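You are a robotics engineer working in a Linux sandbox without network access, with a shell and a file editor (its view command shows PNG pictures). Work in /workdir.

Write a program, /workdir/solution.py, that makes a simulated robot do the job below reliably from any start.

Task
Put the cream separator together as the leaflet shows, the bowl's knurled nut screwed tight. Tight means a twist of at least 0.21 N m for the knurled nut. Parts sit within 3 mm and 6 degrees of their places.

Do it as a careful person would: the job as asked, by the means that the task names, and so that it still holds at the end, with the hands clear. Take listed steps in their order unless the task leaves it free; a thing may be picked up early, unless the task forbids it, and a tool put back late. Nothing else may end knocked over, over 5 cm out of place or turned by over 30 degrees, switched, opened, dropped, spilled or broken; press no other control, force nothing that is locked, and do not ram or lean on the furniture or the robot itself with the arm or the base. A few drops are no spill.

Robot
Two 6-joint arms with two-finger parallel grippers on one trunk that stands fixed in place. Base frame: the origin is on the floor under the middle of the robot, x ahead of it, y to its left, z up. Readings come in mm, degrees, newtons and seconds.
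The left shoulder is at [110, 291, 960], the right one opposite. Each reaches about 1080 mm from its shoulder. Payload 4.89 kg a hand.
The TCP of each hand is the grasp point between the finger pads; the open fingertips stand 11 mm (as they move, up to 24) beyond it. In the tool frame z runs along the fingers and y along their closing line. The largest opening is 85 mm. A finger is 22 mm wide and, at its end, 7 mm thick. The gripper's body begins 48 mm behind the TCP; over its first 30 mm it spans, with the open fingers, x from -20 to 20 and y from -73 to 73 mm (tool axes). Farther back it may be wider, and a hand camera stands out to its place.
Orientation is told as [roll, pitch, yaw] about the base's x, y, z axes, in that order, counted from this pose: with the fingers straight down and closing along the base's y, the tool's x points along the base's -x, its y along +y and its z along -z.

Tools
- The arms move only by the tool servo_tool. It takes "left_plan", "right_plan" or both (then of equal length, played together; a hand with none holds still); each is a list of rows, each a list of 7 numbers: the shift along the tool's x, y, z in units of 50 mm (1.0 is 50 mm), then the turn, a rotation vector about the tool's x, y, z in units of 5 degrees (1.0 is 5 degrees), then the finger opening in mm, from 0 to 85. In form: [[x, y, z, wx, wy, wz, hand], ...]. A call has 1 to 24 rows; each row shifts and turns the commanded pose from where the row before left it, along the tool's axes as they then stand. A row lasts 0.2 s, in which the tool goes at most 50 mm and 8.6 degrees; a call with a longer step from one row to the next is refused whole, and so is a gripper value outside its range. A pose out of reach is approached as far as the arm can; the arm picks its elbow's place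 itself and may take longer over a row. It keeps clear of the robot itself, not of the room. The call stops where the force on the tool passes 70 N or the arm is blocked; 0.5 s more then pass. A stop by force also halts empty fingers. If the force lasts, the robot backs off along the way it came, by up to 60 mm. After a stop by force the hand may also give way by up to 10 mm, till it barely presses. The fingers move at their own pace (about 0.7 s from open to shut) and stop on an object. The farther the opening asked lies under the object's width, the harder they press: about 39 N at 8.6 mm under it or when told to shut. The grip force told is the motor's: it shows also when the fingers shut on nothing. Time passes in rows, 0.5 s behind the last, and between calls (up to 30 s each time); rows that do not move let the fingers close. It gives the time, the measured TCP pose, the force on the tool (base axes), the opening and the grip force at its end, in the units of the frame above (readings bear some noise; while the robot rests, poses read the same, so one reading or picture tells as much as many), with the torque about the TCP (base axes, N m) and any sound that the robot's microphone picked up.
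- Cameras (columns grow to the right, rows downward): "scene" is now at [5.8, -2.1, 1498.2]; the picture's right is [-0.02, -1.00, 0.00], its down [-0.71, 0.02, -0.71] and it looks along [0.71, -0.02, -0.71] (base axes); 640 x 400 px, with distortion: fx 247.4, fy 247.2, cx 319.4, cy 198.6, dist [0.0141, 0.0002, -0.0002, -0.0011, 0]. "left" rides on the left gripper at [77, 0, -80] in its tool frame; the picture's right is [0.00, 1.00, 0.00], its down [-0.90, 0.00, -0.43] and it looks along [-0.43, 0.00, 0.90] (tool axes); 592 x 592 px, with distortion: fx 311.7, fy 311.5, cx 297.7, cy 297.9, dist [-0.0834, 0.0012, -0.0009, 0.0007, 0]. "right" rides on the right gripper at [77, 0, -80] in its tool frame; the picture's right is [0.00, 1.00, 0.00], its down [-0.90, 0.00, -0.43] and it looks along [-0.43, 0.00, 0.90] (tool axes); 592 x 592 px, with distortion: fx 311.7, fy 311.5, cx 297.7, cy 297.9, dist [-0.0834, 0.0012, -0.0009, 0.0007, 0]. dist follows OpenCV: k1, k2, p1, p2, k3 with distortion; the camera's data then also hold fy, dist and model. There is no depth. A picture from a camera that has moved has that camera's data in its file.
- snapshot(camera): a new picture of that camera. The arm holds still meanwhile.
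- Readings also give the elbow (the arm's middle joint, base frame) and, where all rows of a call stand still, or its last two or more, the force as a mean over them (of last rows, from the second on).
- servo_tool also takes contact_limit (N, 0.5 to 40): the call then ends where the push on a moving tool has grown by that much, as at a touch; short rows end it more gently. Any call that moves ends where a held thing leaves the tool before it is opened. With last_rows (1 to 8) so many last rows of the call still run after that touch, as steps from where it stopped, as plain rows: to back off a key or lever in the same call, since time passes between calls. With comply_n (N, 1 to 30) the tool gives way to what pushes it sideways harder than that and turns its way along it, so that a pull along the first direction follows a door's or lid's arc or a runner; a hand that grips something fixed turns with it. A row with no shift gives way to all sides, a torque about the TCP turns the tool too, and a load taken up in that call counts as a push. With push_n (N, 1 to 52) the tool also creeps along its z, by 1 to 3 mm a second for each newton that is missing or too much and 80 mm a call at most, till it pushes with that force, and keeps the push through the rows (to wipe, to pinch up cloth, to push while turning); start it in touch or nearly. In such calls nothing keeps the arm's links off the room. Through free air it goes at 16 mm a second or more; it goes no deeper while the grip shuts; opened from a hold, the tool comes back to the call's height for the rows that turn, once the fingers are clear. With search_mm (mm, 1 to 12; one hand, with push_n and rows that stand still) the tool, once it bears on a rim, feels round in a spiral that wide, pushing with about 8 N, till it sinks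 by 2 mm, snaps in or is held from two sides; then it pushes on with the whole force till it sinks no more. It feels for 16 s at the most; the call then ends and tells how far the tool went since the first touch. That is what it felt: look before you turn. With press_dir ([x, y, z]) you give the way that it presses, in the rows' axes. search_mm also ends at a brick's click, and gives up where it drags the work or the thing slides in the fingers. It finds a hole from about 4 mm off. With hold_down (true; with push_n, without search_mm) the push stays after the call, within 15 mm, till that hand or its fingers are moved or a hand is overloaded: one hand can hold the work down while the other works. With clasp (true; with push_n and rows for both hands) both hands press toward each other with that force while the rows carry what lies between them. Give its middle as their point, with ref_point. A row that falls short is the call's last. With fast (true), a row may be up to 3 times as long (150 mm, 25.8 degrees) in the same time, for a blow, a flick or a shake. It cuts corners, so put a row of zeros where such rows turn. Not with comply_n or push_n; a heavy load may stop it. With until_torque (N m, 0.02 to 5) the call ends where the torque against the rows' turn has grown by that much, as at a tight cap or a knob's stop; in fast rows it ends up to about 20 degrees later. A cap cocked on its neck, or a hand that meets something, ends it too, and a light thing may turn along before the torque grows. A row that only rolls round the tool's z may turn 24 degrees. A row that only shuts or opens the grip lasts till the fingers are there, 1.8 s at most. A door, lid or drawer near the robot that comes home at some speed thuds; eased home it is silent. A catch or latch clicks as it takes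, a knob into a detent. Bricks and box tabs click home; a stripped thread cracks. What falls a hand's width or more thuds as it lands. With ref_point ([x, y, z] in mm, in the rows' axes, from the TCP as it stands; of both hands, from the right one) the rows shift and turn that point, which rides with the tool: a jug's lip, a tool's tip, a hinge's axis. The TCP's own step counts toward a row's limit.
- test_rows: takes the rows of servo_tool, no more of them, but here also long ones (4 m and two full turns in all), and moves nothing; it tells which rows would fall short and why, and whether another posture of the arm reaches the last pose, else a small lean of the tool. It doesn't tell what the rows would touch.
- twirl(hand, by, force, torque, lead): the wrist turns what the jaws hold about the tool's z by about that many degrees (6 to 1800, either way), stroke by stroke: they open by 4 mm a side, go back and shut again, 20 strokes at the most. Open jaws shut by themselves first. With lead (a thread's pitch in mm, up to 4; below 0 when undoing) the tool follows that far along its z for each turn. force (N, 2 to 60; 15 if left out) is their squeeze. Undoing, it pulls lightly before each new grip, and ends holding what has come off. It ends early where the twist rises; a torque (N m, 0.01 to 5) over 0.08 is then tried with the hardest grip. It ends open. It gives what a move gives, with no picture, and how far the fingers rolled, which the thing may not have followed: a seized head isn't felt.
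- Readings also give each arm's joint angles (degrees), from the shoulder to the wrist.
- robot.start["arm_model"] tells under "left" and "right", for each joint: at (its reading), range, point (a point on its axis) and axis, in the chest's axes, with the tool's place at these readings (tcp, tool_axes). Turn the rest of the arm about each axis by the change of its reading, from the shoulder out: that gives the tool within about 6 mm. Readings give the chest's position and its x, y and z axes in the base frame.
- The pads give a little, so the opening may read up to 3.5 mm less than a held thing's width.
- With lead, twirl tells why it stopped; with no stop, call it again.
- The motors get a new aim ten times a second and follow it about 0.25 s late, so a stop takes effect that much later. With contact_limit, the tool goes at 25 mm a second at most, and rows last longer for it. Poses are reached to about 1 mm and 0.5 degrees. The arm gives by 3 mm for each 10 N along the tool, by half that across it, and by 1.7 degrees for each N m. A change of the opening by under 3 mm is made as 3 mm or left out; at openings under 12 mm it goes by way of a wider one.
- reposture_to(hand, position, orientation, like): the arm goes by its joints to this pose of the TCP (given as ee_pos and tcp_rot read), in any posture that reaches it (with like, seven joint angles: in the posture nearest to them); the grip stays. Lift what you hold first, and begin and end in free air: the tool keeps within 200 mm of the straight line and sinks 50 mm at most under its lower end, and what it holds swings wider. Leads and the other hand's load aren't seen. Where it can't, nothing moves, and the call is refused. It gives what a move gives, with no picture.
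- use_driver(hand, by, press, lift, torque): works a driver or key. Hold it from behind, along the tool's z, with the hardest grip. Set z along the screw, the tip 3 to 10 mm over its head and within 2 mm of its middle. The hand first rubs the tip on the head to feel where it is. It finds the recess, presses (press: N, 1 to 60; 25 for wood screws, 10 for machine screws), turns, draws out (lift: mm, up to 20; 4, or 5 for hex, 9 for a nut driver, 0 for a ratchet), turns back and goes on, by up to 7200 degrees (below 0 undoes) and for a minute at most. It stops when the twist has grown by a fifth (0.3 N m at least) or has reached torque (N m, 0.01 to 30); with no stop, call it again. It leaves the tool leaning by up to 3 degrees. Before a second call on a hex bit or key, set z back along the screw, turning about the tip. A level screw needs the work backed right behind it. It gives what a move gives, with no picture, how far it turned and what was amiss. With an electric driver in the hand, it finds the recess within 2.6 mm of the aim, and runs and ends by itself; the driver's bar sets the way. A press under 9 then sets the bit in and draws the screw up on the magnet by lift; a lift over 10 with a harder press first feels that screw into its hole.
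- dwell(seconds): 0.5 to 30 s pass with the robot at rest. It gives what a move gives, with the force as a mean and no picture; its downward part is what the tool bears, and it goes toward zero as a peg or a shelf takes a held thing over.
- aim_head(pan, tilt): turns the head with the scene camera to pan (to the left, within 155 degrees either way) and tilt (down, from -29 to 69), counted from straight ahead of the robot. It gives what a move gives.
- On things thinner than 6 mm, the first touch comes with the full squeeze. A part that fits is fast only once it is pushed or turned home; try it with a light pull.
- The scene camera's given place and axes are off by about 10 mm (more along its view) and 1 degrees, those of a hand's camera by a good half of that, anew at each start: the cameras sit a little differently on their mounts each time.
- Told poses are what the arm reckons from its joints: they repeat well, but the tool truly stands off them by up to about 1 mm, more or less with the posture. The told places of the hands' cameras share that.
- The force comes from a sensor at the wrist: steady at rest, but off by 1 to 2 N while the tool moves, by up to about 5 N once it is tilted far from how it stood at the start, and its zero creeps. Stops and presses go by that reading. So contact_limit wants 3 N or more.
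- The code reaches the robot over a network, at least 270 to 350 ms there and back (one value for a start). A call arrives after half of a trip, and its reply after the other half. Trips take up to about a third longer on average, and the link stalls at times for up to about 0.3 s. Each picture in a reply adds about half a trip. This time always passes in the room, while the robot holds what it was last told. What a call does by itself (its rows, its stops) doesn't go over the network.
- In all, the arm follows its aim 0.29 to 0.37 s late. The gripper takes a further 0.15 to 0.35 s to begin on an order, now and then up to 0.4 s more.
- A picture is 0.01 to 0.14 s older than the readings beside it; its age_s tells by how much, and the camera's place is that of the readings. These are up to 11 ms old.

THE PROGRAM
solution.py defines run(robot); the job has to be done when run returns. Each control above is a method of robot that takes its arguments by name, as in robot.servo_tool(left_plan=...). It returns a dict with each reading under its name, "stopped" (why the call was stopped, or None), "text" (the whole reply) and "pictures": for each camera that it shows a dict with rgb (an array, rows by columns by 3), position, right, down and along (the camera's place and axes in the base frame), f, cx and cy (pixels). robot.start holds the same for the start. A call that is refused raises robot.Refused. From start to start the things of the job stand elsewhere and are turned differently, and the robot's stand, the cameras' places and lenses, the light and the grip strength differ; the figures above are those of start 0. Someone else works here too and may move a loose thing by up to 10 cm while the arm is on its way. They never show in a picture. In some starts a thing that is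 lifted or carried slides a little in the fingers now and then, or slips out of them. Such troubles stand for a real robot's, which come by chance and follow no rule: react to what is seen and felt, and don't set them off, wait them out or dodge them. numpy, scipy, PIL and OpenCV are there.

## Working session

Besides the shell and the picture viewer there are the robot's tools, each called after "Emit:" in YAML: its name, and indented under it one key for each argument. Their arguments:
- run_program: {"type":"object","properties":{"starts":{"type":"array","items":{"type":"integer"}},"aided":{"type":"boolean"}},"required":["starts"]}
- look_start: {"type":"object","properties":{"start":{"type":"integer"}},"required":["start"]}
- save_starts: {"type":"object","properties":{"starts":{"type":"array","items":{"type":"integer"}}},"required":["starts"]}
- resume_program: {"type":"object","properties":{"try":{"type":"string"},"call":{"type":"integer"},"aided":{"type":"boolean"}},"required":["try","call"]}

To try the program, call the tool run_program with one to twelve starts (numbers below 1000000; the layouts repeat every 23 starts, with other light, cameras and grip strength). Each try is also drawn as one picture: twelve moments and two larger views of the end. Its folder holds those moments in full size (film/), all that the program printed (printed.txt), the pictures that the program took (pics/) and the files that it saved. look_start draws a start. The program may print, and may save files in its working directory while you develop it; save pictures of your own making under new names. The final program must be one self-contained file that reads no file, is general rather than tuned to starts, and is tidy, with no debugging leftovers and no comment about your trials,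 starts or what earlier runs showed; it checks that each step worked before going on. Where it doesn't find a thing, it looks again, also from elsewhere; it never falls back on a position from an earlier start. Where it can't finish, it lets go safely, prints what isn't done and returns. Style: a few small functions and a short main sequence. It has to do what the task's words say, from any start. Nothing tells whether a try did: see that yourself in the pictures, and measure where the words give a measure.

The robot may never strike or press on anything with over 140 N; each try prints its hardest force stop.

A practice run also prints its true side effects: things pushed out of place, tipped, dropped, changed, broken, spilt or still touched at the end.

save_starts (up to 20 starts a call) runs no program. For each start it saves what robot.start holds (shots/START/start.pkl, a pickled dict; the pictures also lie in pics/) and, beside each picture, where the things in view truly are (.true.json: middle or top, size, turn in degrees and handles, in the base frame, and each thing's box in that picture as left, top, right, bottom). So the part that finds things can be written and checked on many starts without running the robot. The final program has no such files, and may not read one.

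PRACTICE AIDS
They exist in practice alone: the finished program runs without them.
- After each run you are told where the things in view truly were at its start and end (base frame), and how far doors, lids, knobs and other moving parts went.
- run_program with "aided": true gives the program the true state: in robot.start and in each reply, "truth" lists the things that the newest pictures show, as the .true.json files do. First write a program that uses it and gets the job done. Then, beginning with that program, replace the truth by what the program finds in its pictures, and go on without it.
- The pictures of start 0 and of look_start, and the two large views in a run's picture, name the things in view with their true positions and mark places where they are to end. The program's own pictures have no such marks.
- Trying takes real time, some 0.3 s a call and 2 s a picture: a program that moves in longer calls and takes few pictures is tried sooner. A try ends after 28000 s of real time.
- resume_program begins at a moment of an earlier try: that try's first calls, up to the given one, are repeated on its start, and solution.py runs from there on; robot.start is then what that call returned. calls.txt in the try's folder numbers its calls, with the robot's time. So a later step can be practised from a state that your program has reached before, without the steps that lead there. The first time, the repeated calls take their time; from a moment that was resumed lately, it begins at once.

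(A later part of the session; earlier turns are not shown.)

Emit:
run_program:
  starts: [0,4,11,17,20,15,9,10,13,14,21,22]
  aided: true

```text
start 0: the program ran to its end; ended at 2223 s after 671 calls; force stops 0; side effects: none; picture: runs/022_start0/film.png
truly, at the start (base frame, mm): bowl base middle [655.0, 524.0, 781.0], turned -161.0 degrees; rubber seal middle [825.0, 268.0, 766.0], turned -90.0 degrees; cone disc middle [655.0, 183.0, 771.0], turned -90.0 degrees; cone disc middle [655.0, 268.0, 771.0], turned -90.0 degrees; cone disc middle [654.0, 353.0, 771.0], turned -90.0 degrees; cone disc middle [740.0, 183.0, 771.0], turned -90.0 degrees; cone disc middle [740.0, 268.0, 771.0], turned -90.0 degrees; cone disc middle [739.0, 353.0, 771.0], turned -90.0 degrees; necked top disc middle [825.0, 183.0, 778.0], turned -90.0 degrees; bowl hood middle [871.0, 494.0, 768.0], turned 143.0 degrees; skim milk spout middle [686.0, -232.0, 777.0], turned 88.0 degrees; cream spout middle [975.0, -172.0, 765.0], turned 180.0 degrees; float chamber middle [668.0, -433.0, 763.0], turned 13.0 degrees; float middle [630.0, 70.0, 756.0], turned -32.0 degrees; milk tank middle [882.0, -469.0, 791.0], turned 6.0 degrees; tap peg middle [748.0, 112.0, 747.0], turned -92.0 degrees
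truly, at the end (base frame, mm): bowl base middle [750.0, 0.0, 874.0], turned 108.0 degrees; rubber seal middle [768.0, 125.0, 754.0], turned 129.0 degrees; cone disc middle [765.0, 445.0, 749.0], turned -67.0 degrees; cone disc middle [657.0, 264.0, 771.0], turned -89.0 degrees; cone disc middle [655.0, 350.0, 771.0], turned -89.0 degrees; cone disc middle [741.0, 266.0, 771.0], turned -89.0 degrees; cone disc middle [740.0, 350.0, 771.0], turned -90.0 degrees; necked top disc middle [831.0, 61.0, 759.0], turned -146.0 degrees; bowl hood middle [750.0, 0.0, 871.0], turned 147.0 degrees; skim milk spout middle [686.0, -232.0, 777.0], turned 88.0 degrees; cream spout middle [975.0, -172.0, 765.0], turned 180.0 degrees; float chamber middle [668.0, -433.0, 763.0], turned 13.0 degrees; float middle [617.0, -2.0, 756.0], turned -29.0 degrees; milk tank middle [882.0, -469.0, 791.0], turned 6.0 degrees; tap peg middle [749.0, 109.0, 747.0], turned -97.0 degrees; knurled nut middle [750.0, 0.0, 919.0], turned 55.0 degrees
Mishap: the hand lost its load or did not get through
Mishap: there is no way to take the rubber seal
Mishap: the fingers met something on the way to the rubber seal
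Mishap: the fingers met something on the way to the rubber seal
Mishap: the fingers met something on the way to the rubber seal
Mishap: there is no way to take the rubber seal
Mishap: the fingers met something on the way to the rubber seal
Mishap: there is no way to take the rubber seal
Mishap: the fingers met something on the way to the rubber seal
Mishap: the fingers met something on the way to the rubber seal
FAILED rubber seal
Mishap: the hand lost its load or did not get through
Mishap: the fingers met something on the way to the cone disc
FAILED cone disc
Mishap: the hand lost its load or did not get through
Mishap: there is no way to take the necked top disc
Mishap: there is no way to take the necked top disc
Mishap: there is no way to take the necked top disc
Mishap: there is no way to take the necked top disc
Mishap: there is no way to take the necked top disc
Mishap: there is no way to take the necked top disc
Mishap: there is no way to take the necked top disc
Mishap: there is no way to take the necked top disc
Mishap: there is no way to take the necked top disc
FAILED necked top disc
Mishap: the hand lost its load or did not get through
Mishap: the hand lost its load or did not get through
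The separator is put together.

start 4: the program ran to its end; ended at 1967 s after 708 calls; force stops 0; side effects: none; picture: runs/022_start4/film.png
truly, at the start (base frame, mm): bowl base middle [689.0, 388.0, 781.0], turned 112.0 degrees; rubber seal middle [813.0, 190.0, 766.0], turned -93.0 degrees; cone disc middle [639.0, 115.0, 771.0], turned -93.0 degrees; cone disc middle [644.0, 200.0, 771.0], turned -93.0 degrees; cone disc middle [649.0, 285.0, 771.0], turned -93.0 degrees; cone disc middle [724.0, 110.0, 771.0], turned -93.0 degrees; cone disc middle [729.0, 195.0, 771.0], turned -93.0 degrees; cone disc middle [733.0, 280.0, 771.0], turned -93.0 degrees; necked top disc middle [808.0, 105.0, 778.0], turned -93.0 degrees; bowl hood middle [918.0, 284.0, 768.0], turned -167.0 degrees; skim milk spout middle [722.0, -225.0, 777.0], turned -179.0 degrees; cream spout middle [1028.0, -259.0, 765.0], turned -10.0 degrees; float chamber middle [693.0, -477.0, 763.0], turned 169.0 degrees; float middle [882.0, -127.0, 756.0], turned 158.0 degrees; milk tank middle [924.0, -538.0, 791.0], turned -144.0 degrees; tap peg middle [713.0, 466.0, 747.0], turned 120.0 degrees
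truly, at the end (base frame, mm): bowl base middle [750.0, -50.0, 874.0], turned 103.0 degrees; rubber seal middle [877.0, 443.0, 742.0], turned -28.0 degrees; cone disc middle [644.0, 200.0, 771.0], turned -93.0 degrees; cone disc middle [649.0, 285.0, 771.0], turned -93.0 degrees; cone disc middle [761.0, 399.0, 749.0], turned -43.0 degrees; cone disc middle [880.0, 359.0, 749.0], turned 142.0 degrees; bowl hood middle [750.0, -50.0, 871.0], turned 80.0 degrees; skim milk spout middle [722.0, -225.0, 777.0], turned -179.0 degrees; cream spout middle [1028.0, -259.0, 765.0], turned -10.0 degrees; float chamber middle [693.0, -477.0, 763.0], turned 169.0 degrees; float middle [882.0, -127.0, 756.0], turned 158.0 degrees; milk tank middle [924.0, -538.0, 791.0], turned -144.0 degrees; tap peg middle [713.0, 466.0, 747.0], turned 120.0 degrees; knurled nut middle [1025.0, 102.0, 756.0], turned 45.0 degrees
Mishap: the hand lost its load or did not get through
Mishap: the hand lost its load or did not get through
Mishap: the fingers met something on the way to the rubber seal
Mishap: the fingers met something on the way to the rubber seal
Mishap: the rubber seal is not in the hand
Mishap: the fingers met something on the way to the rubber seal
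Mishap: the rubber seal is not in the hand
Mishap: the fingers met something on the way to the rubber seal
Mishap: the fingers met something on the way to the rubber seal
Mishap: the rubber seal did not come up
FAILED rubber seal
Mishap: the hand lost its load or did not get through
Mishap: the hand lost its load or did not get through
Mishap: the knurled nut is not to be found
Mishap: the knurled nut is not to be found
Mishap: the knurled nut is not to be found
Mishap: the knurled nut is not to be found
Mishap: the knurled nut is not to be found
Mishap: the knurled nut is not to be found
Mishap: the knurled nut is not to be found
Mishap: the knurled nut is not to be found
FAILED knurled nut
The separator is put together.

start 11: the program ran to its end; ended at 1783 s after 656 calls; force stops 2, the hardest at 529 N; side effects: none; picture: runs/022_start11/film.png
truly, at the start (base frame, mm): bowl base middle [657.0, 472.0, 781.0], turned -161.0 degrees; rubber seal middle [836.0, 255.0, 766.0], turned -91.0 degrees; cone disc middle [665.0, 172.0, 771.0], turned -91.0 degrees; cone disc middle [666.0, 257.0, 771.0], turned -91.0 degrees; cone disc middle [667.0, 342.0, 771.0], turned -91.0 degrees; cone disc middle [750.0, 171.0, 771.0], turned -91.0 degrees; cone disc middle [751.0, 256.0, 771.0], turned -91.0 degrees; cone disc middle [752.0, 341.0, 771.0], turned -91.0 degrees; necked top disc middle [835.0, 170.0, 778.0], turned -91.0 degrees; bowl hood middle [771.0, 539.0, 768.0], turned -5.0 degrees; skim milk spout middle [679.0, -297.0, 777.0], turned 106.0 degrees; cream spout middle [943.0, -220.0, 765.0], turned 173.0 degrees; float chamber middle [668.0, -563.0, 763.0], turned -160.0 degrees; float middle [619.0, 46.0, 756.0], turned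 -149.0 degrees; milk tank middle [972.0, -558.0, 791.0], turned -66.0 degrees; tap peg middle [792.0, 445.0, 747.0], turned -5.0 degrees
truly, at the end (base frame, mm): bowl base middle [750.0, -51.0, 874.0], turned 140.0 degrees; rubber seal middle [751.0, -51.0, 845.0], turned -120.0 degrees; cone disc middle [680.0, 438.0, 749.0], turned -35.0 degrees; cone disc middle [750.0, -51.0, 859.0], turned -70.0 degrees; cone disc middle [762.0, 333.0, 771.0], turned -114.0 degrees; cone disc middle [799.0, -419.0, 749.0], turned -61.0 degrees; cone disc middle [750.0, -51.0, 856.0], turned -130.0 degrees; cone disc middle [849.0, 343.0, 772.0], turned -81.0 degrees; necked top disc middle [884.0, 539.0, 756.0], turned -1.0 degrees; bowl hood middle [767.0, 560.0, 768.0], turned 15.0 degrees; skim milk spout middle [679.0, -297.0, 777.0], turned 106.0 degrees; cream spout middle [943.0, -220.0, 765.0], turned 173.0 degrees; float chamber middle [668.0, -563.0, 763.0], turned -160.0 degrees; float middle [619.0, 46.0, 756.0], turned -149.0 degrees; milk tank middle [972.0, -558.0, 791.0], turned -66.0 degrees; tap peg middle [799.0, 474.0, 747.0], turned -17.0 degrees
Mishap: the hand lost its load or did not get through
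Mishap: the hand lost its load or did not get through
Mishap: the hand lost its load or did not get through
Mishap: the hand lost its load or did not get through
Mishap: the hand lost its load or did not get through
Mishap: the cone disc did not come up
Mishap: the cone disc did not come up
Mishap: the cone disc did not come up
Mishap: the cone disc did not come up
Mishap: the cone disc did not come up
Mishap: the cone disc did not come up
Mishap: the hand lost its load or did not get through
Mishap: the hand lost its load or did not get through
Mishap: the hand lost its load or did not get through
Mishap: the hand lost its load or did not get through
Mishap: the hand lost its load or did not get through
Mishap: the hand lost its load or did not get through
Mishap: the hand lost its load or did not get through
Mishap: the hand lost its load or did not get through
Mishap: the hand lost its load or did not get through
FAILED necked top disc
Mishap: the hand lost its load or did not get through
Mishap: the hand lost its load or did not get through
Mishap: the hand lost its load or did not get through
Mishap: the hand lost its load or did not get through
Mishap: the hand lost its load or did not get through
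Mishap: the hand lost its load or did not get through
Mishap: the hand lost its load or did not get through
Mishap: the hand lost its load or did not get through
Mishap: the hand lost its load or did not get through
Mishap: the hand lost its load or did not get through
FAILED bowl hood
Mishap: the hand lost its load or did not get through
Mishap: the knurled nut does not sit right
Mishap: there is no way to take the knurled nut
Mishap: there is no way to take the knurled nut
Mishap: there is no way to take the knurled nut
Mishap: there is no way to take the knurled nut
Mishap: there is no way to take the knurled nut
Mishap: there is no way to take the knurled nut
Mishap: there is no way to take the knurled nut
Mishap: there is no way to take the knurled nut
FAILED knurled nut
The separator is put together.

start 17: the program ran to its end; ended at 1356 s after 489 calls; force stops 1, the hardest at 70 N; side effects: none; picture: runs/022_start17/film.png
truly, at the start (base frame, mm): bowl base middle [694.0, 582.0, 781.0], turned 153.0 degrees; rubber seal middle [857.0, 363.0, 766.0], turned -85.0 degrees; cone disc middle [694.0, 264.0, 771.0], turned -85.0 degrees; cone disc middle [687.0, 349.0, 771.0], turned -85.0 degrees; cone disc middle [680.0, 433.0, 771.0], turned -85.0 degrees; cone disc middle [779.0, 271.0, 771.0], turned -85.0 degrees; cone disc middle [772.0, 356.0, 771.0], turned -85.0 degrees; cone disc middle [765.0, 440.0, 771.0], turned -85.0 degrees; necked top disc middle [864.0, 278.0, 778.0], turned -85.0 degrees; bowl hood middle [798.0, 583.0, 768.0], turned 104.0 degrees; skim milk spout middle [742.0, -180.0, 777.0], turned 68.0 degrees; cream spout middle [1038.0, -51.0, 765.0], turned 16.0 degrees; float chamber middle [758.0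, -432.0, 763.0], turned -118.0 degrees; float middle [967.0, 272.0, 756.0], turned 107.0 degrees; milk tank middle [1022.0, -302.0, 791.0], turned 78.0 degrees; tap peg middle [905.0, 469.0, 750.0], turned 0.0 degrees
truly, at the end (base frame, mm): bowl base middle [800.0, 49.0, 874.0], turned 79.0 degrees; rubber seal middle [800.0, 49.0, 845.0], turned -108.0 degrees; cone disc middle [687.0, 349.0, 771.0], turned -85.0 degrees; cone disc middle [680.0, 433.0, 771.0], turned -85.0 degrees; cone disc middle [840.0, -280.0, 749.0], turned -29.0 degrees; cone disc middle [880.0, -159.0, 749.0], turned -155.0 degrees; cone disc middle [768.0, 441.0, 773.0], turned -89.0 degrees; bowl hood middle [800.0, 49.0, 875.0], turned -71.0 degrees; skim milk spout middle [742.0, -180.0, 777.0], turned 68.0 degrees; cream spout middle [1038.0, -51.0, 765.0], turned 16.0 degrees; float chamber middle [758.0, -432.0, 763.0], turned -118.0 degrees; float middle [967.0, 272.0, 756.0], turned 107.0 degrees; milk tank middle [1022.0, -302.0, 791.0], turned 78.0 degrees; tap peg middle [905.0, 469.0, 750.0], turned 0.0 degrees; knurled nut middle [800.0, 49.0, 919.0], turned 22.0 degrees
Mishap: the hand lost its load or did not get through
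Mishap: the hand lost its load or did not get through
Mishap: the hand lost its load or did not get through
Mishap: the hand lost its load or did not get through
Mishap: the cone disc did not come up
Mishap: the cone disc did not come up
Mishap: the cone disc did not come up
Mishap: the cone disc did not come up
Mishap: the cone disc did not come up
Mishap: the cone disc did not come up
Mishap: the cone disc did not come up
Mishap: the cone disc is not in the hand
FAILED cone disc
Mishap: the hand lost its load or did not get through
Mishap: the hand lost its load or did not get through
Mishap: the hand lost its load or did not get through
The separator is put together.

start 20: the program ran to its end; ended at 849 s after 308 calls; force stops 0; side effects: none; picture: runs/022_start20/film.png
truly, at the start (base frame, mm): bowl base middle [732.0, 451.0, 781.0], turned -87.0 degrees; rubber seal middle [870.0, 235.0, 766.0], turned -90.0 degrees; cone disc middle [700.0, 149.0, 771.0], turned -90.0 degrees; cone disc middle [700.0, 234.0, 771.0], turned -90.0 degrees; cone disc middle [699.0, 319.0, 771.0], turned -90.0 degrees; cone disc middle [785.0, 149.0, 771.0], turned -90.0 degrees; cone disc middle [785.0, 234.0, 771.0], turned -90.0 degrees; cone disc middle [784.0, 319.0, 771.0], turned -90.0 degrees; necked top disc middle [870.0, 150.0, 778.0], turned -90.0 degrees; bowl hood middle [908.0, 521.0, 768.0], turned -151.0 degrees; skim milk spout middle [674.0, -209.0, 777.0], turned 96.0 degrees; cream spout middle [989.0, -190.0, 765.0], turned 46.0 degrees; float chamber middle [658.0, -505.0, 763.0], turned -125.0 degrees; float middle [914.0, -34.0, 756.0], turned 175.0 degrees; milk tank middle [956.0, -461.0, 791.0], turned -70.0 degrees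; tap peg middle [930.0, 210.0, 747.0], turned 5.0 degrees
truly, at the end (base frame, mm): bowl base middle [750.0, 0.0, 874.0], turned -108.0 degrees; rubber seal middle [750.0, 0.0, 845.0], turned -109.0 degrees; cone disc middle [699.0, 233.0, 771.0], turned -88.0 degrees; cone disc middle [700.0, 319.0, 771.0], turned -90.0 degrees; cone disc middle [786.0, 234.0, 771.0], turned -99.0 degrees; cone disc middle [786.0, 321.0, 771.0], turned -99.0 degrees; bowl hood middle [749.0, 0.0, 876.0], turned 108.0 degrees; skim milk spout middle [674.0, -209.0, 777.0], turned 96.0 degrees; cream spout middle [989.0, -190.0, 765.0], turned 46.0 degrees; float chamber middle [658.0, -505.0, 763.0], turned -125.0 degrees; float middle [914.0, -34.0, 756.0], turned 175.0 degrees; milk tank middle [956.0, -461.0, 791.0], turned -70.0 degrees; tap peg middle [930.0, 210.0, 747.0], turned 5.0 degrees; knurled nut middle [750.0, 0.0, 919.0], turned -102.0 degrees
Mishap: the hand lost its load or did not get through
Mishap: the hand lost its load or did not get through
Mishap: the hand lost its load or did not get through
The separator is put together.

start 15: the program ran to its end; ended at 1448 s after 417 calls; force stops 0; side effects: none; picture: runs/022_start15/film.png
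truly, at the start (base frame, mm): bowl base middle [833.0, 539.0, 781.0], turned 32.0 degrees; rubber seal middle [810.0, 312.0, 766.0], turned -85.0 degrees; cone disc middle [648.0, 212.0, 771.0], turned -85.0 degrees; cone disc middle [640.0, 297.0, 771.0], turned -85.0 degrees; cone disc middle [633.0, 381.0, 771.0], turned -85.0 degrees; cone disc middle [733.0, 220.0, 771.0], turned -85.0 degrees; cone disc middle [725.0, 304.0, 771.0], turned -85.0 degrees; cone disc middle [717.0, 389.0, 771.0], turned -85.0 degrees; necked top disc middle [818.0, 227.0, 778.0], turned -85.0 degrees; bowl hood middle [911.0, 319.0, 768.0], turned 0.0 degrees; skim milk spout middle [675.0, -190.0, 777.0], turned 90.0 degrees; cream spout middle [899.0, -195.0, 765.0], turned -105.0 degrees; float chamber middle [647.0, -460.0, 763.0], turned 88.0 degrees; float middle [924.0, 26.0, 756.0], turned -135.0 degrees; milk tank middle [850.0, -450.0, 791.0], turned -157.0 degrees; tap peg middle [817.0, 149.0, 749.0], turned -110.0 degrees
truly, at the end (base frame, mm): bowl base middle [670.0, 517.0, 781.0], turned -1.0 degrees; rubber seal middle [811.0, 290.0, 763.0], turned -72.0 degrees; cone disc middle [648.0, 212.0, 771.0], turned -85.0 degrees; cone disc middle [641.0, 296.0, 771.0], turned -85.0 degrees; cone disc middle [633.0, 381.0, 771.0], turned -85.0 degrees; cone disc middle [733.0, 219.0, 771.0], turned -85.0 degrees; cone disc middle [725.0, 304.0, 771.0], turned -85.0 degrees; cone disc middle [718.0, 389.0, 771.0], turned -85.0 degrees; necked top disc middle [818.0, 227.0, 778.0], turned -85.0 degrees; bowl hood middle [917.0, 316.0, 768.0], turned -4.0 degrees; skim milk spout middle [675.0, -190.0, 777.0], turned 90.0 degrees; cream spout middle [899.0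, -195.0, 765.0], turned -105.0 degrees; float chamber middle [647.0, -460.0, 763.0], turned 88.0 degrees; float middle [924.0, 26.0, 756.0], turned -135.0 degrees; milk tank middle [850.0, -450.0, 791.0], turned -157.0 degrees; tap peg middle [817.0, 149.0, 749.0], turned -110.0 degrees
Mishap: the hand lost its load or did not get through
Mishap: the bowl base is not to be found
Mishap: the bowl base is not to be found
Mishap: the bowl base is not to be found
Mishap: the bowl base is not to be found
Mishap: the bowl base is not to be found
Mishap: the bowl base is not to be found
Mishap: the bowl base is not to be found
Stopped, as trying again did not help. Not done: fit the bowl base, fit the rubber seal, fit the cone disc, fit the cone disc, fit the necked top disc, fit the bowl hood, fit the knurled nut

start 9: the program ran to its end; ended at 1046 s after 297 calls; force stops 0; side effects: none; picture: runs/022_start9/film.png
truly, at the start (base frame, mm): bowl base middle [659.0, 473.0, 781.0], turned 37.0 degrees; rubber seal middle [821.0, 250.0, 766.0], turned -93.0 degrees; cone disc middle [647.0, 174.0, 771.0], turned -93.0 degrees; cone disc middle [651.0, 259.0, 771.0], turned -93.0 degrees; cone disc middle [655.0, 343.0, 771.0], turned -93.0 degrees; cone disc middle [731.0, 169.0, 771.0], turned -93.0 degrees; cone disc middle [736.0, 254.0, 771.0], turned -93.0 degrees; cone disc middle [740.0, 339.0, 771.0], turned -93.0 degrees; necked top disc middle [816.0, 165.0, 778.0], turned -93.0 degrees; bowl hood middle [822.0, 557.0, 768.0], turned 55.0 degrees; skim milk spout middle [662.0, -232.0, 777.0], turned 87.0 degrees; cream spout middle [936.0, -135.0, 765.0], turned -104.0 degrees; float chamber middle [678.0, -499.0, 763.0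], turned 173.0 degrees; float middle [606.0, 72.0, 756.0], turned 146.0 degrees; milk tank middle [893.0, -464.0, 791.0], turned -84.0 degrees; tap peg middle [924.0, 332.0, 747.0], turned -14.0 degrees
truly, at the end (base frame, mm): bowl base middle [659.0, 473.0, 781.0], turned 37.0 degrees; rubber seal middle [801.0, 294.0, 759.0], turned -89.0 degrees; cone disc middle [647.0, 174.0, 771.0], turned -93.0 degrees; cone disc middle [651.0, 259.0, 771.0], turned -93.0 degrees; cone disc middle [655.0, 343.0, 771.0], turned -93.0 degrees; cone disc middle [731.0, 169.0, 771.0], turned -93.0 degrees; cone disc middle [736.0, 254.0, 771.0], turned -93.0 degrees; cone disc middle [740.0, 339.0, 771.0], turned -93.0 degrees; necked top disc middle [816.0, 165.0, 778.0], turned -93.0 degrees; bowl hood middle [822.0, 557.0, 768.0], turned 55.0 degrees; skim milk spout middle [750.0, 40.0, 854.0], turned -90.0 degrees; cream spout middle [751.0, -40.0, 898.0], turned -90.0 degrees; float chamber middle [750.0, 0.0, 939.0], turned -154.0 degrees; milk tank middle [750.0, 0.0, 1002.0], turned -43.0 degrees; tap peg middle [850.0, 286.0, 761.0], turned -50.0 degrees; knurled nut middle [938.0, 140.0, 746.0], turned 82.0 degrees
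Mishap: the skim milk spout did not come up
Mishap: the hand lost its load or did not get through
Mishap: the hand lost its load or did not get through
Mishap: there is no way to take the tap peg
Mishap: there is no way to take the tap peg
Mishap: there is no way to take the tap peg
Mishap: there is no way to take the tap peg
Mishap: there is no way to take the tap peg
Mishap: there is no way to take the tap peg
Mishap: there is no way to take the tap peg
Mishap: there is no way to take the tap peg
Mishap: there is no way to take the tap peg
FAILED tap peg
The separator is put together.

start 10: the program ran to its end; ended at 968 s after 366 calls; force stops 0; side effects: none; picture: runs/022_start10/film.png
truly, at the start (base frame, mm): bowl base middle [679.0, 465.0, 781.0], turned 148.0 degrees; rubber seal middle [864.0, 271.0, 766.0], turned -89.0 degrees; cone disc middle [696.0, 183.0, 771.0], turned -89.0 degrees; cone disc middle [694.0, 268.0, 771.0], turned -89.0 degrees; cone disc middle [692.0, 353.0, 771.0], turned -89.0 degrees; cone disc middle [781.0, 185.0, 771.0], turned -89.0 degrees; cone disc middle [779.0, 270.0, 771.0], turned -89.0 degrees; cone disc middle [777.0, 355.0, 771.0], turned -89.0 degrees; necked top disc middle [866.0, 186.0, 778.0], turned -89.0 degrees; bowl hood middle [808.0, 512.0, 768.0], turned -127.0 degrees; skim milk spout middle [711.0, -225.0, 777.0], turned 86.0 degrees; cream spout middle [873.0, -238.0, 765.0], turned -108.0 degrees; float chamber middle [792.0, -458.0, 763.0], turned 113.0 degrees; float middle [944.0, -48.0, 756.0], turned -48.0 degrees; milk tank middle [1093.0, -449.0, 791.0], turned 10.0 degrees; tap peg middle [898.0, 524.0, 747.0], turned -47.0 degrees
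truly, at the end (base frame, mm): bowl base middle [679.0, 465.0, 781.0], turned 148.0 degrees; rubber seal middle [864.0, 271.0, 766.0], turned -89.0 degrees; cone disc middle [696.0, 183.0, 771.0], turned -89.0 degrees; cone disc middle [694.0, 268.0, 771.0], turned -89.0 degrees; cone disc middle [692.0, 353.0, 771.0], turned -89.0 degrees; cone disc middle [780.0, 184.0, 771.0], turned -90.0 degrees; cone disc middle [818.0, 210.0, 763.0], turned 121.0 degrees; cone disc middle [777.0, 355.0, 771.0], turned -89.0 degrees; necked top disc middle [866.0, 186.0, 778.0], turned -88.0 degrees; bowl hood middle [808.0, 512.0, 768.0], turned -127.0 degrees; skim milk spout middle [800.0, 39.0, 854.0], turned -90.0 degrees; cream spout middle [800.0, -40.0, 898.0], turned -90.0 degrees; float chamber middle [800.0, 0.0, 939.0], turned 128.0 degrees; milk tank middle [800.0, 0.0, 1002.0], turned 79.0 degrees; tap peg middle [867.0, 128.0, 747.0], turned 89.0 degrees
Mishap: the hand lost its load or did not get through
Mishap: the hand lost its load or did not get through
Mishap: the hand lost its load or did not get through
Mishap: the hand lost its load or did not get through
Mishap: the hand lost its load or did not get through
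Mishap: the hand lost its load or did not get through
Mishap: there is no way to take the tap peg
Mishap: there is no way to take the tap peg
Mishap: there is no way to take the tap peg
Mishap: there is no way to take the tap peg
Mishap: there is no way to take the tap peg
Mishap: there is no way to take the tap peg
Mishap: there is no way to take the tap peg
Mishap: there is no way to take the tap peg
Mishap: there is no way to take the tap peg
FAILED tap peg
The separator is put together.

start 13: the program ran to its end; ended at 1462 s after 522 calls; force stops 0; side effects: none; picture: runs/022_start13/film.png
truly, at the start (base frame, mm): bowl base middle [693.0, 525.0, 781.0], turned -24.0 degrees; rubber seal middle [815.0, 285.0, 766.0], turned -84.0 degrees; cone disc middle [654.0, 184.0, 771.0], turned -84.0 degrees; cone disc middle [646.0, 268.0, 771.0], turned -84.0 degrees; cone disc middle [638.0, 353.0, 771.0], turned -84.0 degrees; cone disc middle [739.0, 192.0, 771.0], turned -84.0 degrees; cone disc middle [731.0, 276.0, 771.0], turned -84.0 degrees; cone disc middle [723.0, 361.0, 771.0], turned -84.0 degrees; necked top disc middle [824.0, 200.0, 778.0], turned -84.0 degrees; bowl hood middle [831.0, 500.0, 768.0], turned 134.0 degrees; skim milk spout middle [675.0, -186.0, 777.0], turned 82.0 degrees; cream spout middle [925.0, -106.0, 765.0], turned 17.0 degrees; float chamber middle [663.0, -412.0, 763.0], turned -41.0 degrees; float middle [917.0, 47.0, 756.0], turned -106.0 degrees; milk tank middle [904.0, -456.0, 791.0], turned -60.0 degrees; tap peg middle [975.0, 190.0, 747.0], turned -145.0 degrees
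truly, at the end (base frame, mm): bowl base middle [693.0, 525.0, 781.0], turned -24.0 degrees; rubber seal middle [818.0, 283.0, 766.0], turned -86.0 degrees; cone disc middle [654.0, 184.0, 771.0], turned -84.0 degrees; cone disc middle [646.0, 268.0, 771.0], turned -84.0 degrees; cone disc middle [638.0, 353.0, 771.0], turned -84.0 degrees; cone disc middle [739.0, 192.0, 771.0], turned -84.0 degrees; cone disc middle [731.0, 276.0, 771.0], turned -84.0 degrees; cone disc middle [723.0, 361.0, 771.0], turned -84.0 degrees; necked top disc middle [823.0, 200.0, 778.0], turned -86.0 degrees; bowl hood middle [831.0, 500.0, 768.0], turned 134.0 degrees; skim milk spout middle [750.0, 89.0, 854.0], turned -93.0 degrees; cream spout middle [744.0, 9.0, 898.0], turned -94.0 degrees; float chamber middle [746.0, 48.0, 939.0], turned -37.0 degrees; float middle [746.0, 49.0, 943.0], turned -41.0 degrees; milk tank middle [921.0, -25.0, 803.0], turned 168.0 degrees; tap peg middle [960.0, 49.0, 747.0], turned 87.0 degrees
Mishap: the hand lost its load or did not get through
Mishap: the hand lost its load or did not get through
Mishap: the hand lost its load or did not get through
Mishap: the hand lost its load or did not get through
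Mishap: the hand lost its load or did not get through
Mishap: the tap peg does not go in
Mishap: the tap peg does not sit right
Mishap: the tap peg did not come up
Mishap: the tap peg does not sit right
Mishap: the tap peg does not sit right
Mishap: the tap peg does not sit right
Mishap: there is no way to take the tap peg
FAILED tap peg
The separator is put together.

start 14: the program ran to its end; ended at 1203 s after 419 calls; force stops 0; side effects: none; picture: runs/022_start14/film.png
truly, at the start (base frame, mm): bowl base middle [623.0, 461.0, 781.0], turned 161.0 degrees; rubber seal middle [877.0, 252.0, 766.0], turned -87.0 degrees; cone disc middle [711.0, 159.0, 771.0], turned -87.0 degrees; cone disc middle [707.0, 244.0, 771.0], turned -87.0 degrees; cone disc middle [702.0, 329.0, 771.0], turned -87.0 degrees; cone disc middle [796.0, 163.0, 771.0], turned -87.0 degrees; cone disc middle [792.0, 248.0, 771.0], turned -87.0 degrees; cone disc middle [787.0, 333.0, 771.0], turned -87.0 degrees; necked top disc middle [881.0, 168.0, 778.0], turned -87.0 degrees; bowl hood middle [743.0, 440.0, 768.0], turned -164.0 degrees; skim milk spout middle [633.0, -265.0, 777.0], turned 78.0 degrees; cream spout middle [1001.0, -173.0, 765.0], turned -176.0 degrees; float chamber middle [694.0, -482.0, 763.0], turned 11.0 degrees; float middle [903.0, -377.0, 756.0], turned -153.0 degrees; milk tank middle [942.0, -526.0, 791.0], turned 178.0 degrees; tap peg middle [906.0, 381.0, 756.0], turned -122.0 degrees
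truly, at the end (base frame, mm): bowl base middle [623.0, 461.0, 781.0], turned 161.0 degrees; rubber seal middle [877.0, 252.0, 766.0], turned -87.0 degrees; cone disc middle [711.0, 159.0, 771.0], turned -87.0 degrees; cone disc middle [707.0, 244.0, 771.0], turned -87.0 degrees; cone disc middle [702.0, 329.0, 771.0], turned -87.0 degrees; cone disc middle [796.0, 163.0, 771.0], turned -87.0 degrees; cone disc middle [792.0, 248.0, 771.0], turned -87.0 degrees; cone disc middle [787.0, 333.0, 771.0], turned -87.0 degrees; necked top disc middle [881.0, 168.0, 778.0], turned -87.0 degrees; bowl hood middle [743.0, 440.0, 768.0], turned -164.0 degrees; skim milk spout middle [751.0, 39.0, 854.0], turned -90.0 degrees; cream spout middle [749.0, -40.0, 898.0], turned -91.0 degrees; float chamber middle [750.0, -1.0, 939.0], turned 51.0 degrees; milk tank middle [750.0, -1.0, 1002.0], turned -142.0 degrees; tap peg middle [730.0, 9.0, 990.0], turned 115.0 degrees; knurled nut middle [627.0, -90.0, 746.0], turned 145.0 degrees
Mishap: the hand lost its load or did not get through
Mishap: the hand lost its load or did not get through
Mishap: the hand lost its load or did not get through
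Mishap: the hand lost its load or did not get through
Mishap: the tap peg does not sit right
Mishap: the tap peg does not sit right
Mishap: the tap peg does not sit right
Mishap: the tap peg does not sit right
Mishap: the tap peg does not sit right
FAILED tap peg
The separator is put together.

start 21: the program ran to its end; ended at 2192 s after 617 calls; force stops 0; side effects: sep skim on the floor; picture: runs/022_start21/film.png
truly, at the start (base frame, mm): bowl base middle [722.0, 474.0, 781.0], turned 13.0 degrees; rubber seal middle [862.0, 249.0, 766.0], turned -88.0 degrees; cone disc middle [696.0, 157.0, 771.0], turned -88.0 degrees; cone disc middle [692.0, 241.0, 771.0], turned -88.0 degrees; cone disc middle [689.0, 326.0, 771.0], turned -88.0 degrees; cone disc middle [781.0, 160.0, 771.0], turned -88.0 degrees; cone disc middle [777.0, 245.0, 771.0], turned -88.0 degrees; cone disc middle [773.0, 330.0, 771.0], turned -88.0 degrees; necked top disc middle [866.0, 164.0, 778.0], turned -88.0 degrees; bowl hood middle [913.0, 541.0, 768.0], turned 0.0 degrees; skim milk spout middle [747.0, -209.0, 777.0], turned -107.0 degrees; cream spout middle [1043.0, -166.0, 765.0], turned 92.0 degrees; float chamber middle [721.0, -436.0, 763.0], turned -11.0 degrees; float middle [931.0, 69.0, 756.0], turned 94.0 degrees; milk tank middle [963.0, -471.0, 791.0], turned -75.0 degrees; tap peg middle [988.0, 221.0, 747.0], turned -21.0 degrees
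truly, at the end (base frame, mm): bowl base middle [722.0, 474.0, 781.0], turned 13.0 degrees; rubber seal middle [862.0, 249.0, 766.0], turned -88.0 degrees; cone disc middle [696.0, 157.0, 771.0], turned -88.0 degrees; cone disc middle [692.0, 241.0, 771.0], turned -88.0 degrees; cone disc middle [689.0, 326.0, 771.0], turned -88.0 degrees; cone disc middle [781.0, 160.0, 771.0], turned -88.0 degrees; cone disc middle [777.0, 245.0, 771.0], turned -88.0 degrees; cone disc middle [773.0, 330.0, 771.0], turned -88.0 degrees; necked top disc middle [866.0, 164.0, 778.0], turned -88.0 degrees; bowl hood middle [913.0, 541.0, 768.0], turned 0.0 degrees; skim milk spout middle [330.0, -568.0, 37.0], turned -147.0 degrees; cream spout middle [913.0, -178.0, 765.0], turned 32.0 degrees; float chamber middle [721.0, -436.0, 763.0], turned -11.0 degrees; float middle [931.0, 69.0, 756.0], turned 94.0 degrees; milk tank middle [963.0, -471.0, 791.0], turned -75.0 degrees; tap peg middle [924.0, 464.0, 747.0], turned -60.0 degrees
Mishap: the hand lost its load or did not get through
Mishap: the skim milk spout does not sit right
Mishap: the skim milk spout does not sit right
Mishap: the skim milk spout does not sit right
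Mishap: the skim milk spout does not sit right
Mishap: the skim milk spout does not sit right
Mishap: the skim milk spout does not sit right
Mishap: the skim milk spout does not sit right
Mishap: the skim milk spout does not sit right
Mishap: the skim milk spout does not sit right
Stopped, as trying again did not help. Not done: fit the skim milk spout, point the skim milk spout, fit the cream spout, point the cream spout, fit the float chamber, fit the float, fit the milk tank, fit the tap peg

start 22: the program ran to its end; ended at 1202 s after 392 calls; force stops 0; side effects: none; picture: runs/022_start22/film.png
truly, at the start (base frame, mm): bowl base middle [654.0, 483.0, 781.0], turned -142.0 degrees; rubber seal middle [802.0, 265.0, 766.0], turned -89.0 degrees; cone disc middle [633.0, 178.0, 771.0], turned -89.0 degrees; cone disc middle [632.0, 263.0, 771.0], turned -89.0 degrees; cone disc middle [631.0, 348.0, 771.0], turned -89.0 degrees; cone disc middle [718.0, 179.0, 771.0], turned -89.0 degrees; cone disc middle [717.0, 264.0, 771.0], turned -89.0 degrees; cone disc middle [716.0, 349.0, 771.0], turned -89.0 degrees; necked top disc middle [803.0, 180.0, 778.0], turned -89.0 degrees; bowl hood middle [787.0, 516.0, 768.0], turned 54.0 degrees; skim milk spout middle [651.0, -214.0, 777.0], turned 89.0 degrees; cream spout middle [869.0, -261.0, 765.0], turned 0.0 degrees; float chamber middle [695.0, -563.0, 763.0], turned 7.0 degrees; float middle [948.0, -112.0, 756.0], turned -118.0 degrees; milk tank middle [919.0, -499.0, 791.0], turned -57.0 degrees; tap peg middle [926.0, 53.0, 747.0], turned 67.0 degrees
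truly, at the end (base frame, mm): bowl base middle [654.0, 483.0, 781.0], turned -142.0 degrees; rubber seal middle [802.0, 265.0, 766.0], turned -89.0 degrees; cone disc middle [633.0, 178.0, 771.0], turned -89.0 degrees; cone disc middle [632.0, 263.0, 771.0], turned -89.0 degrees; cone disc middle [631.0, 348.0, 771.0], turned -89.0 degrees; cone disc middle [718.0, 179.0, 771.0], turned -89.0 degrees; cone disc middle [717.0, 264.0, 771.0], turned -89.0 degrees; cone disc middle [716.0, 349.0, 771.0], turned -89.0 degrees; necked top disc middle [803.0, 180.0, 778.0], turned -89.0 degrees; bowl hood middle [787.0, 516.0, 768.0], turned 54.0 degrees; skim milk spout middle [749.0, 41.0, 854.0], turned -88.0 degrees; cream spout middle [749.0, -39.0, 898.0], turned -90.0 degrees; float chamber middle [750.0, 0.0, 939.0], turned 42.0 degrees; milk tank middle [750.0, 0.0, 1002.0], turned -112.0 degrees; tap peg middle [749.0, 0.0, 1027.0], turned 90.0 degrees; knurled nut middle [914.0, 30.0, 746.0], turned 69.0 degrees
Mishap: the tap peg is not seen in the hand
Mishap: the hand lost its load or did not get through
Mishap: the hand lost its load or did not get through
Mishap: the hand lost its load or did not get through
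Mishap: the hand lost its load or did not get through
Mishap: the fingers met something on the way to the tap peg
Mishap: the hand lost its load or did not get through
The separator is put together.
```

```bash
cd /workdir; f=runs/022_start11/log.txt; grep -n -i "force" $f | cut -c1-330 | head; grep -nE "^(plan|put|located|MISHAP|===|DROP|FOUND|TRUE)" $f | cut -c1-170 | sed -n 1,48p
```

```text
112:  #68 servo r t196.2 [749.5, -50.1, 904.8] [0.0, 0.3, 29.9] F[-0.5, -0.1, -2.6] M[0.02, -0.08, 0.0] w17.7 g31.8 {'contact_limit': 4} stopped in row 20 (right hand): the force on the tool changed by as much as was asked; the commanded pose now  
266:  #176 servo l t529.1 [674.6, 439.2, 762.0] [0.0, -19.6, 10.0] F[0.0, -1.0, 0.6] M[0.12, -0.02, 0.02] w56.1 g32.2 {'contact_limit': 3} stopped in row 16 (left hand): the force on the tool changed by as much as was asked; the commanded pose now l 
412:  #276 servo l t815.8 [685.5, 216.8, 777.4] [0.6, -0.1, -99.6] F[0.2, 0.1, 1.0] M[-0.04, -0.04, 0.03] w44.4 g0.3 {'contact_limit': 3} stopped in row 17 (left hand): the force on the tool changed by as much as was asked; the commanded pose now l 
431:  #292 servo l t854.0 [685.8, 219.6, 777.4] [-0.5, 0.3, 80.6] F[-0.4, -0.1, 1.2] M[-0.01, -0.1, 0.04] w44.1 g0.1 {'contact_limit': 3} stopped in row 19 (left hand): the force on the tool changed by as much as was asked; the commanded pose now l 
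598:  #411 servo l t1228.2 [972.1, 498.1, 870.7] [79.5, 39.0, -12.6] F[86.7, 86.5, 20.4] M[1.04, -1.71, 2.53] w71.7 g0.0  stopped in row 2 (left hand): the force on the tool passed its limit at 529 N (the readings are from after the ['the left forearm leant on something, up to 378 N', 'hardest press of base, trunk or arm so far:
599:  #412 servo l t1229.1 [973.2, 487.3, 844.9] [80.8, 37.6, -10.2] F[21.4, 13.4, -3.3] M[0.85, -0.71, 1.05] w83.1 g0.2  stopped in row 1 (left hand): the force on the tool passed its limit at 185 N (the readings are from after the ['the left forearm leant on something, up to 170 N', 'hardest press of base, trunk or arm so far:
65:=== survey state at call 35
66:plan bowl base left 0 40.00000000000001 [ -0. -12.  -0.] -> -30.34371297312626 [  0. -12.  -0.] [749.29 -50.62 833.  ] 0 cost 15 17.6
79:DROP bowl base 0.9 [745.86 -32.3  916.39]
81:MISHAP the hand lost its load or did not get through
92:FOUND bowl base [([733.4, 89.1, 781.5], 0)] cpu 2
93:TRUE [([734.0, 90.0, 781.0], 0, 151.0)]
94:=== found state at call 55
95:plan bowl base right 0 39.99999999999999 [0. 0. 0.] -> 29.656287026873763 [0. 0. 0.] [749.29 -50.62 833.  ] 0 cost 0 17.6
113:put bowl base [748.95 -50.59 833.62] over seat 0.6 short -4 [-0.5 -0.1 -2.6]
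120:=== install bowl base state at call 73
121:plan rubber seal left 0 -10.000000000000005 [-15.  -0.   0.] -> -30.34371297312622 [-15.  -0.   0.] [749.29 -50.62 843.  ] 0 cost 16 6
134:DROP rubber seal 0.24 [811.92 170.33 848.88]
136:MISHAP the hand lost its load or did not get through
147:FOUND rubber seal [([836.3, 251.3, 766.0], 0)] cpu 1
148:TRUE [([836.0, 252.0, 766.0], 0, -90.0)]
149:=== found state at call 93
150:plan rubber seal left 0 -10.000000000000007 [15.  0.  0.] -> -40.34371297312624 [15. -0. -0.] [749.29 -50.62 843.  ] 0 cost 18 6
167:put rubber seal [749.25 -51.82 860.04] over seat 17.2 short 16.9 [ 0.  -0.7  0.8]
174:=== install rubber seal state at call 110
175:plan cone disc left 0 -19.999999999999996 [0. 0. 0.] -> -30.343712973126216 [ 0.  0. -0.] [749.29 -50.62 847.7 ] 0 cost 0 56
187:DROP cone disc 0.83 [749.47 -34.63 950.68]
189:MISHAP the hand lost its load or did not get through
209:located cone disc [726.25 137.13 758.39] 179 [726.07 137.05 767.13] 0.71 1.0 1.0
210:FOUND cone disc [([726.2, 137.1, 758.4], 179), ([663.6, 171.9, 770.8], 0)] cpu 13
211:TRUE [([666.0, 170.0, 773.0], 31, -91.0), ([666.0, 257.0, 771.0], 0, -91.0), ([667.0, 342.0, 771.0], 0, -91.0), ([727.0, 138.0, 759.0], 180, 28.0), ([751.0, 256.0, 77
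212:=== found state at call 136
213:plan cone disc right 179 4.045414910963721 [  0.49 -51.21   0.  ] -> 74.99999999999997 [ 0. 70. -0.] [ 801.96 -432.68  772.25] 60 cost 161 56.0
237:FOUND cone disc [([663.6, 171.9, 770.8], 0), ([751.0, 254.8, 770.8], 0)] cpu 3
238:TRUE [([666.0, 170.0, 773.0], 31, -91.0), ([666.0, 257.0, 771.0], 0, -91.0), ([667.0, 342.0, 771.0], 0, -91.0), ([799.0, -419.0, 749.0], 0, -61.0), ([751.0, 256.0, 77
239:=== found state at call 158
240:plan cone disc right 0 39.999999999999986 [0. 0. 0.] -> 29.656287026873763 [0. 0. 0.] [749.29 -50.62 847.7 ] 0 cost 0 56
255:located cone disc [665.7  169.95 771.97] 32 [662.46 173.24 764.54] 0.59 0.62 1.0
256:FOUND cone disc [([665.7, 170.0, 772.0], 32), ([751.0, 254.8, 770.8], 0)] cpu 11
257:TRUE [([666.0, 170.0, 773.0], 31, -91.0), ([666.0, 257.0, 771.0], 0, -91.0), ([667.0, 342.0, 771.0], 0, -91.0), ([799.0, -419.0, 749.0], 0, -61.0), ([751.0, 256.0, 77
258:=== found state at call 169
259:plan cone disc left 32 -43.088855795496556 [ 1.35 11.86 -0.  ] -> 10.000000000000002 [ -0. -20.  -0.] [680. 440. 740.] 0 cost 7 56
278:FOUND cone disc [([751.0, 254.8, 770.8], 0), ([665.3, 256.0, 770.8], 0)] cpu 3
279:TRUE [([680.0, 438.0, 749.0], 0, -35.0), ([666.0, 257.0, 771.0], 0, -91.0), ([667.0, 342.0, 771.0], 0, -91.0), ([799.0, -419.0, 749.0], 0, -61.0), ([751.0, 256.0, 771
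280:=== found state at call 186
281:plan cone disc left 0 10.000000000000002 [ 0.  0. -0.] -> -30.343712973126244 [0. 0. 0.] [749.29 -50.62 847.7 ] 0 cost 2 56
298:put cone disc [749.86 -50.87 850.71] over seat 3.0 short 2.4 [ 2.6 -1.7  2. ]
305:=== install cone disc state at call 203
306:plan cone disc left 0 -19.99999999999998 [ 0.  0. -0.] -> -30.343712973126216 [ 0.  0. -0.] [749.29 -50.62 850.6 ] 0 cost 1 56
320:DROP cone disc 0.89 [743.59 -33.62 949.79]
322:MISHAP the hand lost its load or did not get through
342:located cone disc [684.87 218.37 756.75] 1 [684.87 218.37 750.41] 0.81 0.69 1.0
343:FOUND cone disc [([684.9, 218.4, 756.8], 0), ([797.8, -418.0, 748.8], 0)] cpu 13
344:TRUE [([680.0, 438.0, 749.0], 0, -35.0), ([685.0, 219.0, 759.0], 0, -11.0), ([667.0, 342.0, 771.0], 0, -91.0), ([799.0, -419.0, 749.0], 0, -61.0), ([750.0, -51.0, 856
```

```bash
cd /workdir && f=runs/022_start11/log.txt; sed -n '560,606p' $f | grep -v "stock\|snap" | cut -c1-420
```

```text
DROP necked top disc 0.8 [767.95  -2.96 952.67]
  #383 servo l t1118.0 [768.1, -3.8, 979.1] [-0.4, 0.3, -28.7] F[0.0, 0.3, -0.4] M[-0.04, -0.02, 0.0] w12.3 g0.0   
MISHAP the hand lost its load or did not get through
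  #384 servo l t1120.4 [768.0, -3.6, 1038.5] [-0.4, 0.3, -28.7] F[-0.1, -0.6, 0.0] M[0.09, -0.02, 0.0] w12.3 g0.1   
  #385 servo l t1122.7 [768.0, -3.6, 1038.5] [-0.4, 0.4, -28.7] F[-0.5, -0.5, 0.1] M[0.07, -0.08, 0.0] w85.2 g0.0   
  #386 servo r t1124.2 [501.6, -481.3, 1100.1] [0.0, 0.1, 0.3] F[-0.7, 0.2, -0.7] M[-0.02, -0.08, -0.03] w85.2 g0.0   
  #387 servo l t1129.4 [782.1, 12.0, 933.4] [0.4, -15.0, -131.0] F[0.5, 0.3, 0.0] M[-0.05, 0.02, 0.04] w85.2 g0.0   
  #389 servo l t1135.1 [750.2, 6.8, 993.6] [-0.1, -14.9, -31.1] F[0.3, -0.5, -0.7] M[0.07, -0.01, 0.02] w85.2 g0.0   
  #391 servo l t1140.9 [760.0, -22.5, 994.2] [0.2, -15.0, 69.2] F[-0.7, -0.7, -0.3] M[0.07, -0.08, -0.02] w85.2 g0.1   
  strays [([875.0, -215.0, 757.0], 55), ([845.0, 92.0, 770.0], 133)]
  #393 servo l t1148.2 [836.2, 81.5, 913.8] [0.2, -14.8, -82.0] F[0.0, 0.3, -0.7] M[-0.07, -0.03, 0.03] w85.2 g0.1   
  #394 servo l t1150.8 [856.6, 109.5, 886.6] [0.4, -14.8, -122.6] F[-0.2, 0.4, 0.2] M[-0.03, -0.09, 0.04] w85.2 g0.1   
  #396 servo l t1156.5 [826.3, 99.4, 886.9] [0.2, -14.7, -22.9] F[-0.3, -0.4, -0.4] M[0.06, -0.06, 0.0] w85.2 g0.1   
  #398 servo l t1162.2 [840.6, 72.5, 926.6] [0.2, -14.8, 77.2] F[-1.4, -0.9, 0.0] M[0.11, -0.18, -0.03] w85.2 g0.1   
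  strays [([843.0, 91.0, 769.0], 90)]
  locate [(180, np.float64(0.82)), (180, np.float64(0.81)), (179, np.float64(0.8)), (176, np.float64(0.5)), (0, np.float64(0.36)), (168, np.float64(0.34)), (156, np.float64(0.32)), (153, np.float64(0.31))]
located necked top disc [842.87  90.49 756.17] 180 [842.84  90.53 772.67] 0.82 0.89 1.0
FOUND necked top disc [([842.9, 90.5, 756.2], 180)] cpu 10
TRUE [([843.0, 91.0, 756.0], 180, 98.0)]
=== found state at call 399
plan necked top disc left 180 -6.941678038179745 [ -0.13 -50.09  -0.  ] -> -90.00000000000003 [-0. 70. -0.] [880.   465.71 772.04] 60 cost 148 56.0
  #400 servo l t1198.0 [834.3, 91.7, 821.2] [0.1, -50.2, -7.2] F[0.7, -1.0, -1.0] M[0.08, -0.02, 0.06] w85.2 g0.1   
  #401 servo l t1199.9 [834.3, 91.8, 821.3] [0.1, -50.2, -7.2] F[0.8, -1.0, -0.8] M[0.08, 0.01, 0.04] w71.1 g0.0   
  #402 servo l t1204.4 [834.6, 91.5, 779.4] [-0.7, -50.2, -6.0] F[0.1, -0.9, -0.9] M[0.06, -0.07, 0.04] w71.1 g0.1 {'contact_limit': 5}  
  #403 servo l t1205.7 [833.6, 91.8, 779.5] [0.1, -50.2, -7.1] F[0.1, -1.2, -1.0] M[0.08, -0.08, 0.08] w71.1 g0.0 {'contact_limit': 8}  
  #404 servo l t1207.6 [833.6, 91.8, 779.6] [0.1, -50.2, -7.1] F[0.1, -1.5, -0.7] M[0.11, -0.04, 0.11] w55.2 g31.4   
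  #405 servo l t1209.8 [833.4, 91.8, 809.4] [0.1, -50.2, -7.1] F[0.4, -1.4, -2.1] M[0.09, -0.14, 0.07] w55.2 g31.6   
  #406 servo l t1215.7 [881.5, 453.8, 847.4] [-1.0, 69.6, -90.9] F[-0.7, -2.3, -1.0] M[0.14, 0.07, -0.1] w55.2 g31.5   
  #407 servo l t1217.2 [881.7, 453.1, 807.0] [-0.7, 69.6, -90.6] F[-0.5, -2.0, -0.3] M[0.05, 0.11, -0.08] w55.2 g31.1   
  #408 servo l t1222.3 [880.6, 454.2, 801.2] [-0.8, 69.6, -90.7] F[0.2, -1.9, -1.1] M[0.13, 0.11, 0.02] w55.2 g31.3 {'contact_limit': 3}  
  #409 servo l t1224.2 [880.6, 454.2, 801.2] [-0.8, 69.6, -90.7] F[0.2, -2.2, -0.7] M[0.13, 0.11, 0.01] w71.1 g0.0   
  #410 servo l t1225.1 [880.6, 454.2, 801.2] [-0.8, 69.6, -90.7] F[-0.2, -2.1, -0.8] M[0.15, 0.09, -0.04] w71.1 g0.1  stopped in row 1 (left hand): the arm was blocked (arm near the robot's body); the commanded pose is now the m ['stops so far: 1']
  #411 servo l t1228.2 [972.1, 498.1, 870.7] [79.5, 39.0, -12.6] F[86.7, 86.5, 20.4] M[1.04, -1.71, 2.53] w71.7 g0.0  stopped in row 2 (left hand): the force on the tool passed its limit at 529 N (the readings are from after the ['the left forearm leant on something, up to 378 N', 'hardest press of base, trunk or arm so far: 313 N', 'stops so far: 2, the hardest at 529 N']
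  #412 servo l t1229.1 [973.2, 487.3, 844.9] [80.8, 37.6, -10.2] F[21.4, 13.4, -3.3] M[0.85, -0.71, 1.05] w83.1 g0.2  stopped in row 1 (left hand): the force on the tool passed its limit at 185 N (the readings are from after the ['the left forearm leant on something, up to 170 N', 'hardest press of base, trunk or arm so far: 313 N', 'stops so far: 3, the hardest at 529 N']
  #413 servo l t1230.8 [972.1, 483.4, 849.6] [82.7, 23.4, -9.2] F[10.4, 0.2, -18.0] M[1.86, -1.23, 0.75] w84.3 g0.1  stopped in row 2 (left hand): the arm was blocked (forearm on something outside); the commanded pose is now th ['the left forearm leant on something, up to 236 N', 'hardest press of base, trunk or arm so far: 313 N', 'stops so far: 4, the hardest at 529 N']
MISHAP the hand lost its load or did not get through
  #414 servo l t1232.4 [972.6, 483.0, 858.1] [83.0, 18.7, -9.2] F[2.0, -2.0, -3.2] M[0.32, -0.13, 0.15] w85.2 g0.0   ['the left forearm leant on something, up to 82 N', 'hardest press of base, trunk or arm so far: 313 N', 'stops so far: 4, the hardest at 529 N']
  #415 servo l t1233.9 [972.6, 483.0, 858.3] [83.0, 18.6, -9.2] F[2.0, -2.1, -3.5] M[0.35, -0.14, 0.14] w85.2 g0.0   ['the left forearm leant on something, up to 16 N', 'hardest press of base, trunk or arm so far: 313 N', 'stops so far: 4, the hardest at 529 N']
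  #416 servo r t1235.4 [501.4, -480.9, 1100.4] [0.0, 0.1, 0.3] F[-1.5, -0.4, -0.3] M[0.05, -0.18, -0.02] w85.2 g0.0   ['the left forearm leant on something, up to 16 N', 'hardest press of base, trunk or arm so far: 313 N', 'stops so far: 4, the hardest at 529 N']
  #417 servo l t1236.6 [972.5, 483.2, 858.3] [83.0, 18.6, -9.2] F[2.5, -2.0, -3.4] M[0.32, -0.13, 0.21] w85.2 g0.0   ['the left forearm leant on something, up to 17 N', 'hardest press of base, trunk or arm so far: 313 N', 'stops so far: 4, the hardest at 529 N']
MISHAP the hand lost its load or did not get through
```

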